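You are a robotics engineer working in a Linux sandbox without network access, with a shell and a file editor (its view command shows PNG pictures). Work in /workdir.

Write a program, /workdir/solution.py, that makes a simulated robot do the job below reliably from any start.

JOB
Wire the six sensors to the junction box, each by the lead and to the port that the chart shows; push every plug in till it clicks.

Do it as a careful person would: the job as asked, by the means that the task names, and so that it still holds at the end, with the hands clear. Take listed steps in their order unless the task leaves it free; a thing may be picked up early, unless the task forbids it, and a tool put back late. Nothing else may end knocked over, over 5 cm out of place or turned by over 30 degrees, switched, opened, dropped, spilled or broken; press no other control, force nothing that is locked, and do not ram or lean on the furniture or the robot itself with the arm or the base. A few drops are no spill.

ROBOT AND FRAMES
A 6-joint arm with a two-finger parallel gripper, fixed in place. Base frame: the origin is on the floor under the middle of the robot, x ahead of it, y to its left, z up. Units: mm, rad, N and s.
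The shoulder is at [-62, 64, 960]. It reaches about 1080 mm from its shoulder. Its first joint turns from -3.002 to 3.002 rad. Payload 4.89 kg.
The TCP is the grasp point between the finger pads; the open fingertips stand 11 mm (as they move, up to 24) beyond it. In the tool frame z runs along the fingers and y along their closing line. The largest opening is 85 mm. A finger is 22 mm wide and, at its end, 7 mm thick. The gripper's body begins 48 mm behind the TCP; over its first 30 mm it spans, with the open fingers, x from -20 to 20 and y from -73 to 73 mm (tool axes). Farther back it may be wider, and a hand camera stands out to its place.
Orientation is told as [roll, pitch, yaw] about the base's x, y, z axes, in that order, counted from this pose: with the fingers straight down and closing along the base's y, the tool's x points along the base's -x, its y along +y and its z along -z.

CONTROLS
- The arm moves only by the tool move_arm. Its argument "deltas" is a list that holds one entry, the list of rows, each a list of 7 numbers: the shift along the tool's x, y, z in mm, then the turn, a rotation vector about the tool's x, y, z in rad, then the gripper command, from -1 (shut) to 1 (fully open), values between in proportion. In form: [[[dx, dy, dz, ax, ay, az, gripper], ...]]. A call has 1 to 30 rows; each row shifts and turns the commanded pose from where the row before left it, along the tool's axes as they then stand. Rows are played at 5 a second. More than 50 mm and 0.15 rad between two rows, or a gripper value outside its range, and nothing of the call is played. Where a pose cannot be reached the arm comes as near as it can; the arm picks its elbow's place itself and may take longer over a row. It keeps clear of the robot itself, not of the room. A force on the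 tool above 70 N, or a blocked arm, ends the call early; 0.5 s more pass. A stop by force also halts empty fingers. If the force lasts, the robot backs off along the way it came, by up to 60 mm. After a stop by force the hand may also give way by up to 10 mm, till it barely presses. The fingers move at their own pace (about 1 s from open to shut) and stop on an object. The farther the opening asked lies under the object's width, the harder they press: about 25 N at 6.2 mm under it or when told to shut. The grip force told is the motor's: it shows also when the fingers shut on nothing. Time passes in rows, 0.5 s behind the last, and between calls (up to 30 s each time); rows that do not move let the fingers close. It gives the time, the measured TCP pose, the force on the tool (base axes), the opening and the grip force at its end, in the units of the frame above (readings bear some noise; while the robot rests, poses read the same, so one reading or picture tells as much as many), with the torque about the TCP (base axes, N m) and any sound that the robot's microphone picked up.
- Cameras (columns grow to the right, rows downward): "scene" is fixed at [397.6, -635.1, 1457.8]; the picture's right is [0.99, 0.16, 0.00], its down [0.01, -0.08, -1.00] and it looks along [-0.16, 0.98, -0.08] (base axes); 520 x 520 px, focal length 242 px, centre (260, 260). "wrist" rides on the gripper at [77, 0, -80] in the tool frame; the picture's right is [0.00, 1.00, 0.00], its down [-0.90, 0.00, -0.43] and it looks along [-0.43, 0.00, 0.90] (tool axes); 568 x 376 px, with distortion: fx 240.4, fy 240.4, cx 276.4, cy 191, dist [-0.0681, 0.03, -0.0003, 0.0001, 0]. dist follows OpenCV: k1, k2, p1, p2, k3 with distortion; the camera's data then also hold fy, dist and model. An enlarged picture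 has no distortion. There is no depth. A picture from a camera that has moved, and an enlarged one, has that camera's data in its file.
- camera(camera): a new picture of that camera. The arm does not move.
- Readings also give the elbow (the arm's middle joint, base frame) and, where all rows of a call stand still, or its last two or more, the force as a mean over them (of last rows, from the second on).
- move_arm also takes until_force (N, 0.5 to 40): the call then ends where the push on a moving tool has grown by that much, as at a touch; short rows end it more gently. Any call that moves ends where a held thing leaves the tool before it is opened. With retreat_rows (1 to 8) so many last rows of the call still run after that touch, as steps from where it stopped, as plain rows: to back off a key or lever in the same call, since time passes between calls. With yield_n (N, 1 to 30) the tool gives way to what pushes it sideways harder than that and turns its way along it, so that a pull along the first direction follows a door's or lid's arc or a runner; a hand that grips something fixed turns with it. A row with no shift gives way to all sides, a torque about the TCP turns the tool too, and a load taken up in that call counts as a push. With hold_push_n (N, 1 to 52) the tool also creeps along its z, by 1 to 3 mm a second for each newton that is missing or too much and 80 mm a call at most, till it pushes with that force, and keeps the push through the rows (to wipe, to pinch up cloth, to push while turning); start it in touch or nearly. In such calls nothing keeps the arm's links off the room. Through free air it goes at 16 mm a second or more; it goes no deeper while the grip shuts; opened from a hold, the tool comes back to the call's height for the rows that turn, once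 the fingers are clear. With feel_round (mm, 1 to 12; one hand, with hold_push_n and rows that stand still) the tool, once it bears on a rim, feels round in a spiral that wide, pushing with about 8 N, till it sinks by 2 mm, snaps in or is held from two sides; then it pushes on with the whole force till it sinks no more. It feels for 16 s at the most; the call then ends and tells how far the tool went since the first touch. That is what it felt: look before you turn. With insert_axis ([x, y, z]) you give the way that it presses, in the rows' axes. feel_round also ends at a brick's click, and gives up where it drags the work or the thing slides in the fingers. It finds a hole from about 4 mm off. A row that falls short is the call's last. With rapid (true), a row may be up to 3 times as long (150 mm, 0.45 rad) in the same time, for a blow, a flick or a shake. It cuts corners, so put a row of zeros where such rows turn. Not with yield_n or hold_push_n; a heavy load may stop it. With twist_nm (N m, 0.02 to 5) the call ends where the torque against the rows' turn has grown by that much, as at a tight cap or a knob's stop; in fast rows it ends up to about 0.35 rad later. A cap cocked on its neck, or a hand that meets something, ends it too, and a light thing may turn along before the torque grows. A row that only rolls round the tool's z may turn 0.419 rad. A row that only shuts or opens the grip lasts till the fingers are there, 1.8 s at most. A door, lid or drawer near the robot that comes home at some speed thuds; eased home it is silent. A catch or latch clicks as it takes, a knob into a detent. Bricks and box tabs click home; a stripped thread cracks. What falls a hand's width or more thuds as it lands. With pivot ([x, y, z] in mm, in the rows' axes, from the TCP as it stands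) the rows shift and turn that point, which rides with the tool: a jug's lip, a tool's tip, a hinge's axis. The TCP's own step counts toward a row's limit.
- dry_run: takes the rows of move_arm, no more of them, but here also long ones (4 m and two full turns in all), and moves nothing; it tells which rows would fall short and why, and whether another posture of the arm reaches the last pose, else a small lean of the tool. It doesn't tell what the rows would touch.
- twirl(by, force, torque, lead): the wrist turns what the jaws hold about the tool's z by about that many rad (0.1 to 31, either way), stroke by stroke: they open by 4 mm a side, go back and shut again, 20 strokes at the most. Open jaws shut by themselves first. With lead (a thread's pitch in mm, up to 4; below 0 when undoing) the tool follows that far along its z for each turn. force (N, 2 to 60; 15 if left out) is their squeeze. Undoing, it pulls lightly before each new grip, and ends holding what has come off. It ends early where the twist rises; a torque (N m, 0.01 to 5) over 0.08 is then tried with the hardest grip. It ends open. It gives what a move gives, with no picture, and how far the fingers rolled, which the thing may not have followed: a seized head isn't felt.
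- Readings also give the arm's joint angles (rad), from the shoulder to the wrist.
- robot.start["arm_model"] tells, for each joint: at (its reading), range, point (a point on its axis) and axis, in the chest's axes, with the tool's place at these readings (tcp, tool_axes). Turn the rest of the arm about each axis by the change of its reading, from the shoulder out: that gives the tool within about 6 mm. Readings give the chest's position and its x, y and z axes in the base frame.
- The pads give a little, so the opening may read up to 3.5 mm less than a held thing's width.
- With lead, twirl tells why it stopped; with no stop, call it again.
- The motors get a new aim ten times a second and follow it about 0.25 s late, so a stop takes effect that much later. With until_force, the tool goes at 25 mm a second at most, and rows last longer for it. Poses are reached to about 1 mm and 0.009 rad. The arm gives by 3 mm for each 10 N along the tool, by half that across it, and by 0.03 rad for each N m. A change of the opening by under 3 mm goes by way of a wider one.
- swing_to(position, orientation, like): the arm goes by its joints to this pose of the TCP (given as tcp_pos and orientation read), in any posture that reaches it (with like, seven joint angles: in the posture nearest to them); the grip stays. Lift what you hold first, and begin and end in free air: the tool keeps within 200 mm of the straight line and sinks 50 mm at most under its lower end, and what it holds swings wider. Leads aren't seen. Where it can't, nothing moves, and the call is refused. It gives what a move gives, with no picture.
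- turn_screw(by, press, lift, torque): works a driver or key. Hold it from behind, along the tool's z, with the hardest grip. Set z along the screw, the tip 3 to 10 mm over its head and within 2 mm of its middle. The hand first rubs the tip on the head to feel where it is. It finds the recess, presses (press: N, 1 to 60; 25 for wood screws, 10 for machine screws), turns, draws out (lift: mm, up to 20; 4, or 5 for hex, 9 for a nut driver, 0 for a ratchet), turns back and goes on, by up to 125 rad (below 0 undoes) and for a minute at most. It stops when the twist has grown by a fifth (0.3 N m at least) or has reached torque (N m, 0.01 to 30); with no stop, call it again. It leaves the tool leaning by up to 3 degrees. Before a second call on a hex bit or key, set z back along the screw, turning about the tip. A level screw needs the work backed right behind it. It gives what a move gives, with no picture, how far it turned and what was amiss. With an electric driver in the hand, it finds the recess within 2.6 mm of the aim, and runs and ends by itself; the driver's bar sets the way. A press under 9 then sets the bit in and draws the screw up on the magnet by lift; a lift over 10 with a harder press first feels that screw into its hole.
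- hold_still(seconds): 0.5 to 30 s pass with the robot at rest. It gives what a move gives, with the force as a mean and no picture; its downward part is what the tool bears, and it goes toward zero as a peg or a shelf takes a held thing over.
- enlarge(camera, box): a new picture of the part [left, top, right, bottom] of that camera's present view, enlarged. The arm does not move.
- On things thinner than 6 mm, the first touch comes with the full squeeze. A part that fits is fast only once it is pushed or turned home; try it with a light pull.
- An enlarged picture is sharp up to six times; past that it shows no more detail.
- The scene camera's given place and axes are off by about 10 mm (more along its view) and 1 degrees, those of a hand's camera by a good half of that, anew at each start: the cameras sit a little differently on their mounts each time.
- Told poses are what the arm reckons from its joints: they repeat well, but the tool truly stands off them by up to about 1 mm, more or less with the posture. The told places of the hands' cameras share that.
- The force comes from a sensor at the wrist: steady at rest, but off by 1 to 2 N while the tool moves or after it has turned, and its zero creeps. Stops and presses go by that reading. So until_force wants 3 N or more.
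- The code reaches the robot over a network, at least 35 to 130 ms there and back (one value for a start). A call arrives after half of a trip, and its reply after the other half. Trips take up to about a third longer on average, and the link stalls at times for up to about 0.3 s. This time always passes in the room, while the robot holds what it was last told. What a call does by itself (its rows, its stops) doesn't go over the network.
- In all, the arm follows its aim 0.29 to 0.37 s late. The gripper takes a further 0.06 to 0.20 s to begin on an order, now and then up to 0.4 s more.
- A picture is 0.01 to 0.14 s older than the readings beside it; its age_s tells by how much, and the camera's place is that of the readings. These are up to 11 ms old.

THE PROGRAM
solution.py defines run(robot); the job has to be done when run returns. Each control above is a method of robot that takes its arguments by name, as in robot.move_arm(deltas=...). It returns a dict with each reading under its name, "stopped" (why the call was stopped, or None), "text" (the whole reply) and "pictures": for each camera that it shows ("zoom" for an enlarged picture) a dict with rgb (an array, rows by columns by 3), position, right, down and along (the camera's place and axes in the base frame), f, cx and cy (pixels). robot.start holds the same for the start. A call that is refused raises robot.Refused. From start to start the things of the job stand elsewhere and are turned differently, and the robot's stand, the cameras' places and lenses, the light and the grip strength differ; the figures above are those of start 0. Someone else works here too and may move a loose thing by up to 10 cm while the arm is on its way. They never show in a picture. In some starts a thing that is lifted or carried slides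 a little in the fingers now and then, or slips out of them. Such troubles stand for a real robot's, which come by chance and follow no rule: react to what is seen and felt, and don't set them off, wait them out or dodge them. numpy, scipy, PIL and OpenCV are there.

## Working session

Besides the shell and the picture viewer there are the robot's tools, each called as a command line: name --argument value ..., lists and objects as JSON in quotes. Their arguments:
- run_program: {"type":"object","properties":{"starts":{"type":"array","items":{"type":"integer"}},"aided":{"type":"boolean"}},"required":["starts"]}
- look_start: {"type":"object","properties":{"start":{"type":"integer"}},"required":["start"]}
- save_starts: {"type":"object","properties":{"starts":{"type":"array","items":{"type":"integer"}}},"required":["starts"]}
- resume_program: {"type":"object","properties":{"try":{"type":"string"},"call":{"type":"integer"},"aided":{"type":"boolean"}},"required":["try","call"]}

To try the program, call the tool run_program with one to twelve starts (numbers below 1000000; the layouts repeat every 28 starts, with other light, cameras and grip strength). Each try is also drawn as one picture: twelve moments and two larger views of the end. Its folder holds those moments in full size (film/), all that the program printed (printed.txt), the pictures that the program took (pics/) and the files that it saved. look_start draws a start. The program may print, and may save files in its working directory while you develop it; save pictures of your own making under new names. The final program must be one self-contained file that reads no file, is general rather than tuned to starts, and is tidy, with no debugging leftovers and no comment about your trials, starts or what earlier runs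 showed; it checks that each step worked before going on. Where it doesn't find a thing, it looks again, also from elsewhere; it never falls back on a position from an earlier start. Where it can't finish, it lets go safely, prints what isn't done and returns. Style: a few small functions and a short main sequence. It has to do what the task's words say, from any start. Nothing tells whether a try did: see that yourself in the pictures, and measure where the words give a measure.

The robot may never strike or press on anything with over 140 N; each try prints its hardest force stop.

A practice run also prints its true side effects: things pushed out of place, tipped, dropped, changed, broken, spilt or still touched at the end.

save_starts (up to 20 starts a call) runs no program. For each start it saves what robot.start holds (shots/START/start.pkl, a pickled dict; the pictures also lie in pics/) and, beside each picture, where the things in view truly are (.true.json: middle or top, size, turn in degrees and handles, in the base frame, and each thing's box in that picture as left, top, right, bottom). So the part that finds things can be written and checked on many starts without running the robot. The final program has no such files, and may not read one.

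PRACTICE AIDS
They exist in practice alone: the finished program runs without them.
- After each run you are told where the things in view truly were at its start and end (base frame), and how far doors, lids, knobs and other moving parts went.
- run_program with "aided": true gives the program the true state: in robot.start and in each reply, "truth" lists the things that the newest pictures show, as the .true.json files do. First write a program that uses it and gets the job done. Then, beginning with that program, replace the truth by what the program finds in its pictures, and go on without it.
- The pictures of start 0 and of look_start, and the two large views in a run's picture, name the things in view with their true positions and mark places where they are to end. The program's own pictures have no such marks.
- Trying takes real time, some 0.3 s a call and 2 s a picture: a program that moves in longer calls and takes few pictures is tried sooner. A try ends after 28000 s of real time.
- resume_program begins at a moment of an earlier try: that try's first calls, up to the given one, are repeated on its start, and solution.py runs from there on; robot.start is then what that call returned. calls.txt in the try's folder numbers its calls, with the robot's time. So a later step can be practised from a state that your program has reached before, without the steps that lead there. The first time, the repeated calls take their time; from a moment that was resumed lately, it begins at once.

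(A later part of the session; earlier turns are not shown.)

View /workdir/pics/m.png

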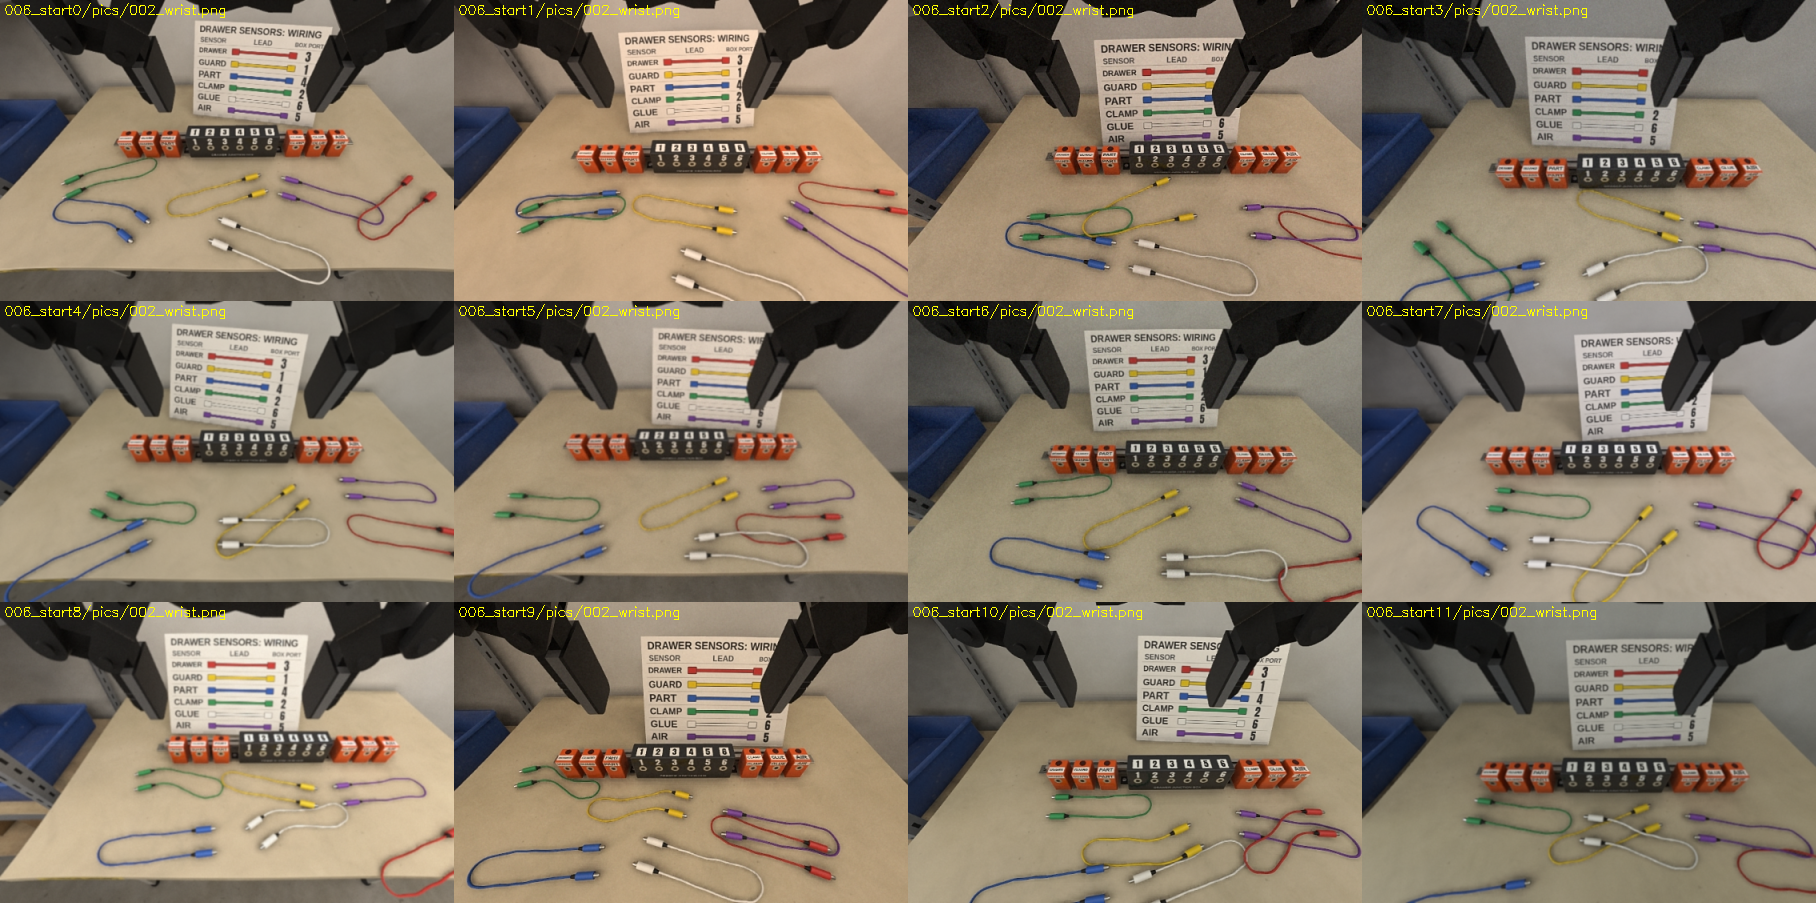

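View /workdir/pics/m2.png

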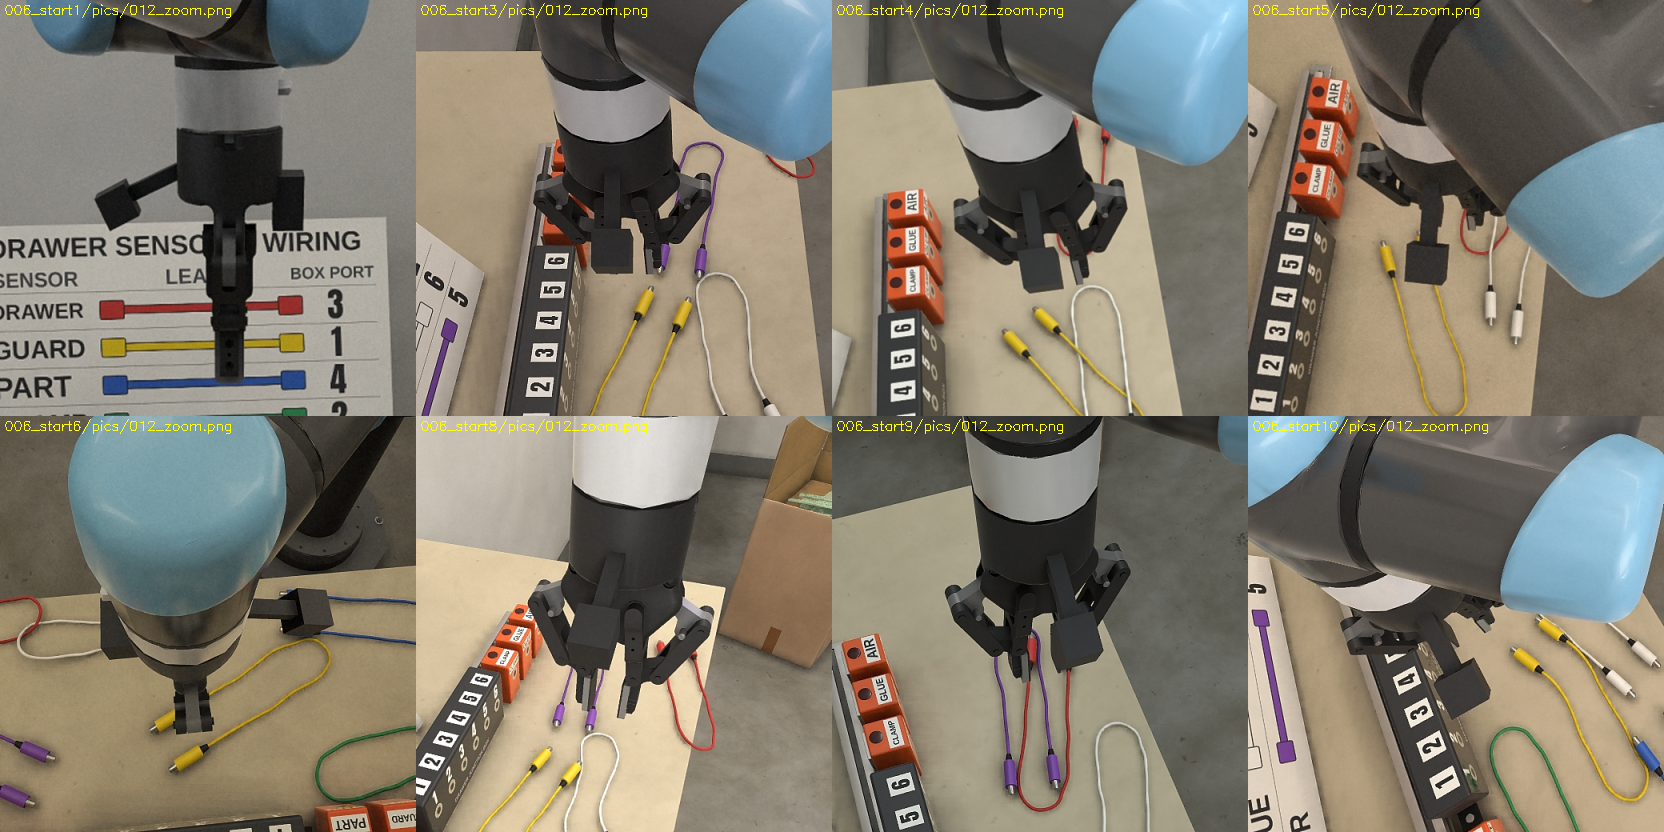

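```bash
cd /workdir; cat > dev/p1.py <<'EOF'
"""Wire six sensors to a junction box as the chart behind it shows."""
from dataclasses import dataclass

import cv2
import numpy as np
from scipy import ndimage as ndi
from scipy.optimize import least_squares, linear_sum_assignment
from scipy.spatial.transform import Rotation

# Sizes of the parts, in mm.
SOCKET_X = np.array([-295., -235, -175, -100, -60, -20, 20, 60, 100, 175, 235, 295])
SENSORS, PORTS = [0, 1, 2, 9, 10, 11], [3, 4, 5, 6, 7, 8]
SOCKET_HEIGHT = 45.
UP = np.array([0., 0, 1])


class GiveUp(Exception):
    """The job cannot be carried on."""


def heading(yaw):
    return np.array([np.cos(yaw), np.sin(yaw), 0.])


def tool_axes(yaw, tilt=0.):
    """The hand facing along yaw, its fingers leaning forward from straight down by tilt."""
    return Rotation.from_euler('ZY', [yaw, -tilt]).as_matrix() * [-1, 1, -1]


def read_axes(reply):
    return Rotation.from_euler('xyz', reply['orientation']).as_matrix() * [-1, 1, -1]


def camera_axes(picture):
    return np.array([picture['right'], picture['down'], picture['along']]).T


class Hand:
    """The arm, its gripper and its camera."""

    def __init__(self, robot):
        self.robot, self.reply, self.grip = robot, robot.start, 1.
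        picture = robot.start['pictures']['wrist']
        self.lens = picture
        self.mount_axes = self.axes.T @ camera_axes(picture)
        self.mount_at = self.axes.T @ (picture['position'] - self.at)
        self.mount_error = np.zeros(6)
        self.yaw = robot.start['orientation'][2]

    @property
    def at(self):
        return np.array(self.reply['tcp_pos'], float)

    @property
    def axes(self):
        return read_axes(self.reply)

    def play(self, rows, **options):
        rows = [[*map(float, row), self.grip] for row in rows]
        for first in range(0, len(rows), 30):
            self.reply = self.robot.move_arm(deltas=[rows[first:first + 30]], **options)
            if self.reply['stopped']:
                return False
        return True

    def go(self, at, yaw=None, tilt=0., step=45., **options):
        """Move in a straight line and come to rest. False if the move was stopped."""
        yaw = self.yaw if yaw is None else yaw
        axes, shift = self.axes, at - self.at
        rest = Rotation.from_matrix(axes.T @ tool_axes(self.yaw, tilt)).as_rotvec()
        turn = abs(yaw - self.yaw) + np.linalg.norm(rest)
        count = int(max(np.linalg.norm(shift) / step, turn / .14)) + 1
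        rows, before = [], axes
        for share in np.arange(1, count + 1) / count:
            after = (Rotation.from_rotvec(UP * (yaw - self.yaw) * share).as_matrix() @ axes
                     @ Rotation.from_rotvec(rest * share).as_matrix())
            rows.append([*(before.T @ shift / count), *Rotation.from_matrix(before.T @ after).as_rotvec()])
            before = after
        wrist = self.reply['joint angles']
        done = self.play(rows + [np.zeros(6)] * 2, **options)
        side = self.axes[:, 1]
        facing, middle = np.arctan2(-side[0], side[1]), yaw if done else (yaw + self.yaw) / 2
        self.yaw = middle + wrap(facing - middle)
        return done

    def open(self, gap):
        self.grip = float(np.clip(gap / 42.5 - 1, -1, 1))
        self.play([np.zeros(6)] * 2)

    def look(self, box=None):
        if box is None:
            picture = self.robot.camera(camera='wrist')['pictures']['wrist']
        else:
            picture = self.robot.enlarge(camera='wrist', box=[int(edge) for edge in box])['pictures']['zoom']
        return View(self, picture)


def wrap(angle):
    return (angle + np.pi) % (2 * np.pi) - np.pi


class View:
    """A picture of the hand camera, with the geometry that maps it to the room."""

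    def __init__(self, hand, picture):
        self.hand, self.rgb, self.tcp = hand, picture['rgb'], hand.at
        self.told = camera_axes(picture)
        self.tool = self.told @ hand.mount_axes.T
        self.f, self.centre = picture['f'], np.array([picture['cx'], picture['cy']])
        self.dist = np.array(picture.get('dist', np.zeros(5)), float)

    def pose(self):
        error = self.hand.mount_error
        return (self.tcp + self.tool @ (self.hand.mount_at + error[:3]),
                self.told @ Rotation.from_rotvec(error[3:]).as_matrix())

    def project(self, points):
        eye, axes = self.pose()
        local = (points - eye) @ axes
        flat = local[..., :2] / np.maximum(local[..., 2:], 1)
        r2 = np.minimum((flat ** 2).sum(-1, keepdims=True), 4)
        return self.centre + self.f * flat * (1 + self.dist[0] * r2 + self.dist[1] * r2 ** 2)

    def rays(self, pixels):
        flat = (np.reshape(pixels, (-1, 1, 2)) - self.centre) / self.f
        flat = cv2.undistortPoints(flat, np.eye(3), self.dist)[:, 0]
        return np.c_[flat, np.ones(len(flat))] @ self.pose()[1].T

    def at_height(self, pixels, height):
        eye, rays = self.pose()[0], self.rays(pixels)
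        return eye + rays * (height - eye[2]) / rays[:, 2:]

    def sample(self, points):
        pixels = self.project(points).astype(np.float32)
        return cv2.remap(self.rgb, pixels, None, cv2.INTER_CUBIC).astype(np.float32)


def grid(origin, right, down, half_width, half_height, pitch):
    """Points that cover a rectangle round origin, as rows by columns by 3."""
    across = np.arange(-half_width, half_width + pitch / 2, pitch)
    along = np.arange(-half_height, half_height + pitch / 2, pitch)
    return origin + across[None, :, None] * right + along[:, None, None] * down


def blobs(mask, least):
    """The pixels (column, row) of each connected patch, largest first."""
    labels, count = ndi.label(mask, np.ones((3, 3)))
    sizes = np.bincount(labels.ravel())
    return [np.argwhere(labels == k)[:, ::-1] for k in np.argsort(-sizes) if k and sizes[k] >= least]


@dataclass
class Rail:
    """The row of sensors and ports. yaw is the way in which a plug goes in."""
    sockets: np.ndarray

    @property
    def middle(self):
        return self.sockets.mean(0)

    @property
    def yaw(self):
        along = SOCKET_X @ self.sockets
        return np.arctan2(along[0], -along[1])

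    @property
    def axes(self):
        return np.array([heading(self.yaw - np.pi / 2), heading(self.yaw), UP]).T

    @property
    def table(self):
        return self.middle[2] - SOCKET_HEIGHT

    def point(self, right, inward, up):
        return self.middle + self.axes @ [right, inward, up]


def spot_rail(view):
    """The rail's rough place, from the two groups of orange sensors; None unless both show."""
    hue, saturation, value = cv2.split(cv2.cvtColor(view.rgb, cv2.COLOR_RGB2HSV))
    orange = (hue >= 5) & (hue <= 14) & (saturation > 165) & (value > 60)
    solid = ndi.binary_opening(ndi.binary_closing(orange, np.ones((9, 9))), np.ones((11, 11)))
    groups = blobs(solid, 400)[:2]
    if len(groups) < 2 or len(groups[1]) < .6 * len(groups[0]):
        return None
    eye = view.pose()[0]
    ends = view.at_height([group.mean(0) for group in groups], eye[2] - 1) - eye
    if np.cross(*ends)[2] > 0:
        ends = ends[::-1]
    span = SOCKET_X[SENSORS[4]] - SOCKET_X[SENSORS[1]]
    left, right = eye + ends * span / np.linalg.norm(ends[1] - ends[0])
    middle, along = (left + right) / 2, (right - left) / span
    return Rail(middle - 12 * np.cross(UP, along) + np.outer(SOCKET_X, along))


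def find_ring(view, rail, socket, reach):
    """The pixel at the middle of the pale ring round a socket; None if it is not clearly seen."""
    pitch = .4
    points = grid(socket, rail.axes[:, 0], -UP, 13 + min(reach, 18), 13 + reach, pitch)
    radius = np.linalg.norm(grid(0, rail.axes[:, 0], -UP, 12, 12, pitch), axis=2)
    ring = ndi.gaussian_filter(((radius > 5.2) & (radius < 9.8)).astype(np.float32), 2)
    score = cv2.matchTemplate(view.sample(points)[..., 2], ring, cv2.TM_CCOEFF_NORMED)
    peak = np.maximum(score - score.max() + .03, 0)
    if score.max() < .85 or peak.sum() > peak[1:-1, 1:-1].sum() + 1e-4:
        return None
    row, column = np.array(ndi.center_of_mass(peak)) + len(ring) // 2
    return view.project(points[0, 0] + pitch * (column * rail.axes[:, 0] - row * UP))


def adjust(hand, rail, sightings):
    """Fit the sockets' places and the camera's seat on the hand to all rings seen."""
    def model(x):
        hand.mount_error = x[:6] * [1, 1, 1, .002, .002, .002]
        along = heading(rail.yaw - np.pi / 2 + x[9] / 300) + UP * x[10] / 300
        return rail.middle + x[6:9] + np.outer(SOCKET_X, along) + x[11:].reshape(-1, 3)

    def misfit(x):
        sockets = model(x)
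        errors = [(view.project(sockets[found]) - pixels).ravel() / .4 for view, found, pixels in sightings]
        return np.concatenate(errors + [x[:6] / 6, x[6:10] / 50, x[10:11], x[11:] / .4])

    fit = least_squares(misfit, np.zeros(11 + rail.sockets.size), loss='soft_l1')
    print('adjust', [len(s[1]) for s in sightings], fit.x[:11].round(2), np.sqrt(np.mean(fit.fun ** 2)).round(2), np.abs(fit.fun).max().round(1))
    return Rail(model(fit.x))


def measure_rail(hand, rail):
    """Look at the sockets from several sides; None if they are not where the rail was thought to be."""
    sightings = []
    for right, back, up, turn, tilt in [(0, 200, 150, 0, .8), (-200, 70, 80, 0, .1), (-190, 110, 80, -.7, .5),
                                        (0, 70, 80, 0, .1), (0, 90, 80, 0, .9), (190, 110, 80, .7, .5),
                                        (200, 70, 80, 0, .1)]:
        hand.go(rail.point(right, -back, up), rail.yaw + turn, tilt)
        view = hand.look()
        rings = [find_ring(view, rail, socket, 12 if sightings else 35) for socket in rail.sockets]
        found = [k for k, ring in enumerate(rings) if ring is not None]
        if len(found) >= (2 if sightings else 8):
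            sightings.append((view, found, np.array([rings[k] for k in found])))
            rail = adjust(hand, rail, sightings)
        elif not sightings:
            return None
    return rail if len(sightings) >= 5 else None


def find_rail(hand):
    """Search the space within reach, from above, for the rail, and measure it."""
    height = hand.at[2] + 30
    for bearing in (1., 1.3, .7, 1.7, .3, 2.1, -.1, -.6):
        for turn in (.55, 0):
            hand.go(heading(bearing) * 560 + UP * height, bearing + turn, .35)
            rail = spot_rail(hand.look())
            rail = rail and measure_rail(hand, rail)
            if rail:
                return rail
    raise GiveUp('the junction box was not found')
EOF
cat > dev/dbg.py <<'EOF'

# ---- dev logging
import pickle
np.set_printoptions(precision=2, suppress=True, linewidth=170)
LOG = []
_look = Hand.look
def _logged(self, box=None, *a, **k):
    r0 = self.robot
    class Spy:
        def camera(s, **k): s.r = r0.camera(**k); return s.r
        def enlarge(s, **k): s.r = r0.enlarge(**k); return s.r
    spy = self.robot = Spy()
    try: v = _look(self, box, *a, **k)
    finally: self.robot = r0
    import inspect
    LOG.append(dict(pic=list(spy.r['pictures'].values())[0], reply={k: x for k, x in self.reply.items() if k not in ('truth', 'pictures')}, truth=spy.r.get('truth'), by=[f.function for f in inspect.stack()[1:4]], box=box))
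    v.index = len(LOG) - 1
    return v
Hand.look = _logged
STATE = {}
_init = Hand.__init__
def _init2(self, robot):
    _init(self, robot); STATE['hand'] = self
Hand.__init__ = _init2
_find = find_rail
def find_rail(hand):
    STATE['rail'] = _find(hand); return STATE['rail']
_run = run
def run(robot):
    try: _run(robot)
    finally:
        h = STATE['hand']
        pickle.dump(dict(log=LOG, start={k: v for k, v in robot.start.items()}, err=h.mount_error, sockets=STATE['rail'].sockets if 'rail' in STATE else None), open('log.pkl', 'wb'))
EOF
cat > dev/t1.py <<'EOF'

def run(robot):
    hand = Hand(robot)
    rail = find_rail(hand)
    print(rail.middle, rail.yaw, hand.mount_error[:3], hand.mount_error[3:]*57.3)
    hand.go(rail.point(0, -110, 200), rail.yaw, 1.05); hand.look(); hand.look([80, 0, 480, 260])
    for x in (-235, 0, 235):
        hand.go(rail.point(x, -120, 80), rail.yaw, .7); hand.look([140, 40, 420, 225])
    for x in (330, 0, -330):
        hand.go(rail.point(x, -170, 190), rail.yaw, 0); hand.look()
EOF
cat dev/p1.py dev/t1.py dev/dbg.py > solution.py
cat > dev/off.py <<'EOF'
import pickle, sys, importlib.util, numpy as np, glob
np.set_printoptions(precision=2, suppress=True, linewidth=170)
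def module(*files):
    import types
    m = types.ModuleType('sol'); sys.modules['sol'] = m
    exec(compile(''.join(open('/workdir/dev/' + f).read() for f in files), 'sol', 'exec'), m.__dict__); return m
def load(S, path):
    d = pickle.load(open(path + '/log.pkl', 'rb'))
    class R: start = d['start']
    h = S.Hand(R); h.mount_error = d['err']; views = []
    for i, l in enumerate(d['log']):
        h.reply = l['reply']; v = S.View(h, l['pic']); v.truth = l['truth']; v.by = l['by']; v.reply = l['reply']; v.index = i; views.append(v)
    return h, (S.Rail(d['sockets']) if d['sockets'] is not None else None), views
EOF
cat > dev/o1.py <<'EOF'
from off import *
import json
S = module('p1.py')
for i in range(12):
    d = pickle.load(open(f'/workdir/runs/006_start{i}/log.pkl','rb'))
    class R: start = pickle.load(open(f'/workdir/shots/{i}/start.pkl','rb'))
    h = S.Hand(R); h.reply = dict(tcp_pos=d[0]['p'], orientation=d[0]['o'])
    v = S.View(h, d[0]['pic']); r = S.spot_rail(v)
    print(i, r and (r.middle, round(r.yaw,3)))
EOF
cd dev; python3 o1.py
```

```text
0 None
1 (array([362.22, 701.67, 772.92]), np.float64(1.569))
2 (array([427.24, 690.57, 778.25]), np.float64(1.574))
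3 None
4 None
5 None
6 (array([408.69, 685.46, 790.92]), np.float64(1.565))
7 None
8 (array([475.41, 710.24, 775.68]), np.float64(1.576))
9 (array([319.76, 680.41, 787.37]), np.float64(1.574))
10 (array([421.29, 650.22, 779.83]), np.float64(1.573))
11 (array([ 2556.89,  2341.07, -1793.87]), np.float64(1.556))
```

```bash
cd /workdir/dev; cat > o2.py <<'EOF'
from off import *
import cv2
S = module('p1.py')
ims=[]
for i in range(12):
    d = pickle.load(open(f'/workdir/runs/006_start{i}/log.pkl','rb'))
    rgb=d[0]['pic']['rgb']; hsv=cv2.cvtColor(rgb,cv2.COLOR_RGB2HSV)
    m=(hsv[...,0]>=3)&(hsv[...,0]<=16)&(hsv[...,1]>150)&(hsv[...,2]>60)
    m[:150]=0;m[260:]=0
    print(i, np.percentile(hsv[m],[5,50,95],axis=0).T.tolist(), 'table', np.median(rgb[100:150,200:400].reshape(-1,3),0))
    o=rgb.copy(); o[(hsv[...,0]>=5)&(hsv[...,0]<=14)&(hsv[...,1]>165)&(hsv[...,2]>60)]=(0,255,0)
    ims.append(o[::-1,::-1][130:260,100:500])
cv2.imwrite('../pics/m.png',np.vstack([np.hstack(ims[k:k+3]) for k in range(0,12,3)])[...,::-1])
EOF
python3 o2.py
```

```text
0 [[6.0, 8.0, 9.0], [159.0, 207.0, 236.0], [69.0, 146.0, 198.0]] table [177. 157. 126.]
1 [[6.0, 8.0, 9.0], [158.0, 210.0, 240.0], [78.0, 167.0, 223.0]] table [190. 158. 120.]
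2 [[6.0, 8.0, 9.0], [163.0, 208.0, 248.0], [67.0, 138.0, 194.0]] table [163. 140. 110.]
3 [[6.0, 7.0, 8.0], [157.0, 198.0, 236.0], [66.0, 136.0, 190.0]] table [155. 140. 114.]
4 [[6.0, 8.0, 9.0], [158.0, 203.0, 228.5999999999999], [70.0, 142.0, 191.0]] table [171. 156. 128.]
5 [[6.0, 8.0, 9.0], [158.0, 206.0, 234.0], [72.15, 146.0, 186.0]] table [169. 150. 120.]
6 [[7.0, 8.0, 10.0], [161.0, 205.0, 241.0], [66.0, 130.0, 173.0]] table [151. 139. 111.]
7 [[6.0, 8.0, 8.0], [158.0, 198.0, 225.0], [70.0, 140.0, 198.0]] table [167. 155. 133.]
8 [[7.0, 8.0, 9.0], [156.0, 200.0, 227.0], [85.0, 168.0, 221.0]] table [203. 182. 149.]
9 [[6.0, 8.0, 10.0], [161.0, 212.0, 248.0], [68.0, 148.0, 199.0]] table [168. 143. 106.]
10 [[7.0, 8.0, 9.0], [161.0, 204.0, 240.0], [66.0, 148.0, 191.0]] table [144. 132. 104.]
11 [[7.0, 8.0, 8.0], [157.0, 201.0, 238.0], [63.900000000000006, 124.0, 157.0]] table [114. 103.  82.]
```

View /workdir/pics/m.png

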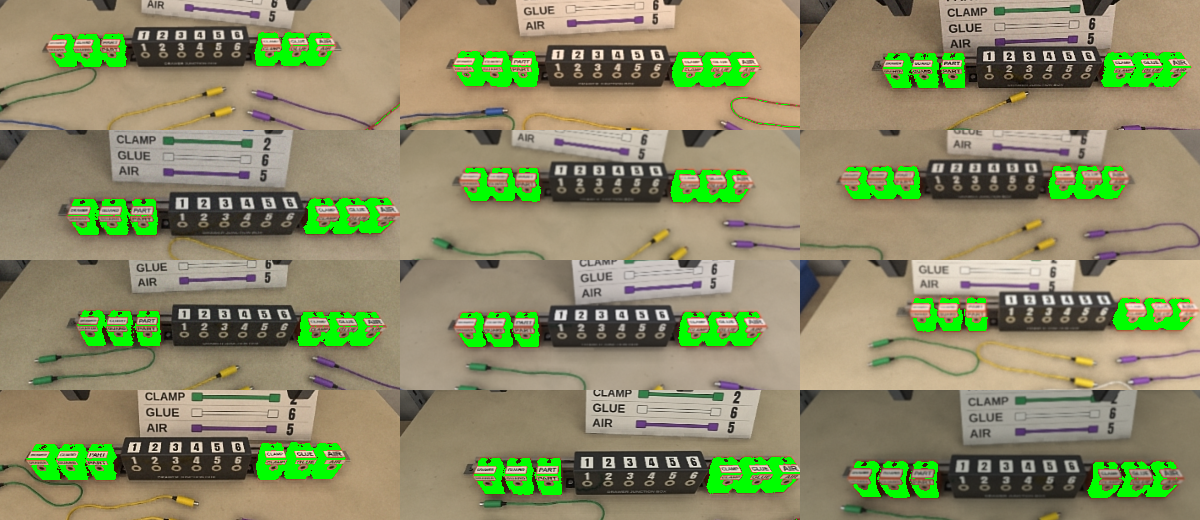

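```bash
cd /workdir/dev; python3 - <<'EOF'
s=open('p1.py').read()
a=s.index("    solid = ndi.binary_opening(ndi.binary_closing(orange"); b=s.index("    span = SOCKET_X")
s=s[:a]+'''    solid = ndi.binary_closing(ndi.binary_opening(orange, np.ones((3, 3))), np.ones((17, 17)))
    groups = blobs(solid, 600)[:2]
    if len(groups) < 2 or len(groups[1]) < .5 * len(groups[0]):
        return None
    eye = view.pose()[0]
    ends = view.at_height([group.mean(0) for group in groups], eye[2] - 1) - eye
    if np.cross(*ends)[2] > 0:
        ends = ends[::-1]
'''+s[b:]
s=s.replace("""    return Rail(middle - 12 * np.cross(UP, along) + np.outer(SOCKET_X, along))""","""    if not 200 < np.linalg.norm(middle - eye) < 800:
        return None
    return Rail(middle - 12 * np.cross(UP, along) + np.outer(SOCKET_X, along))""")
s=s.replace("for turn in (.55, 0):\n            hand.go(heading(bearing) * 560 + UP * height, bearing + turn, .35)","for turn in (.6, 0):\n            hand.go(heading(bearing) * 590 + UP * height, bearing + turn, .35)").replace("(1., 1.3, .7, 1.7, .3, 2.1, -.1, -.6)","(.9, 1.2, .6, 1.6, .2, 2.1, -.3, -.8)")
open('p1.py','w').write(s)
EOF
python3 o1.py; cd ..; cat dev/p1.py dev/t1.py dev/dbg.py > solution.py
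```

```text
0 (array([328.89, 749.4 , 777.54]), np.float64(1.574))
1 (array([362.08, 702.28, 772.22]), np.float64(1.568))
2 (array([427.25, 691.89, 777.12]), np.float64(1.575))
3 (array([411.3 , 650.02, 774.48]), np.float64(1.572))
4 (array([357.8 , 741.95, 767.73]), np.float64(1.556))
5 (array([316.83, 747.57, 771.24]), np.float64(1.572))
6 (array([412.66, 699.28, 770.6 ]), np.float64(1.568))
7 (array([367.29, 698.47, 771.21]), np.float64(1.573))
8 (array([471.71, 747.72, 765.45]), np.float64(1.573))
9 (array([320.44, 682.34, 785.15]), np.float64(1.574))
10 (array([420.91, 651.18, 778.54]), np.float64(1.573))
11 (array([374.78, 645.02, 773.63]), np.float64(1.564))
```

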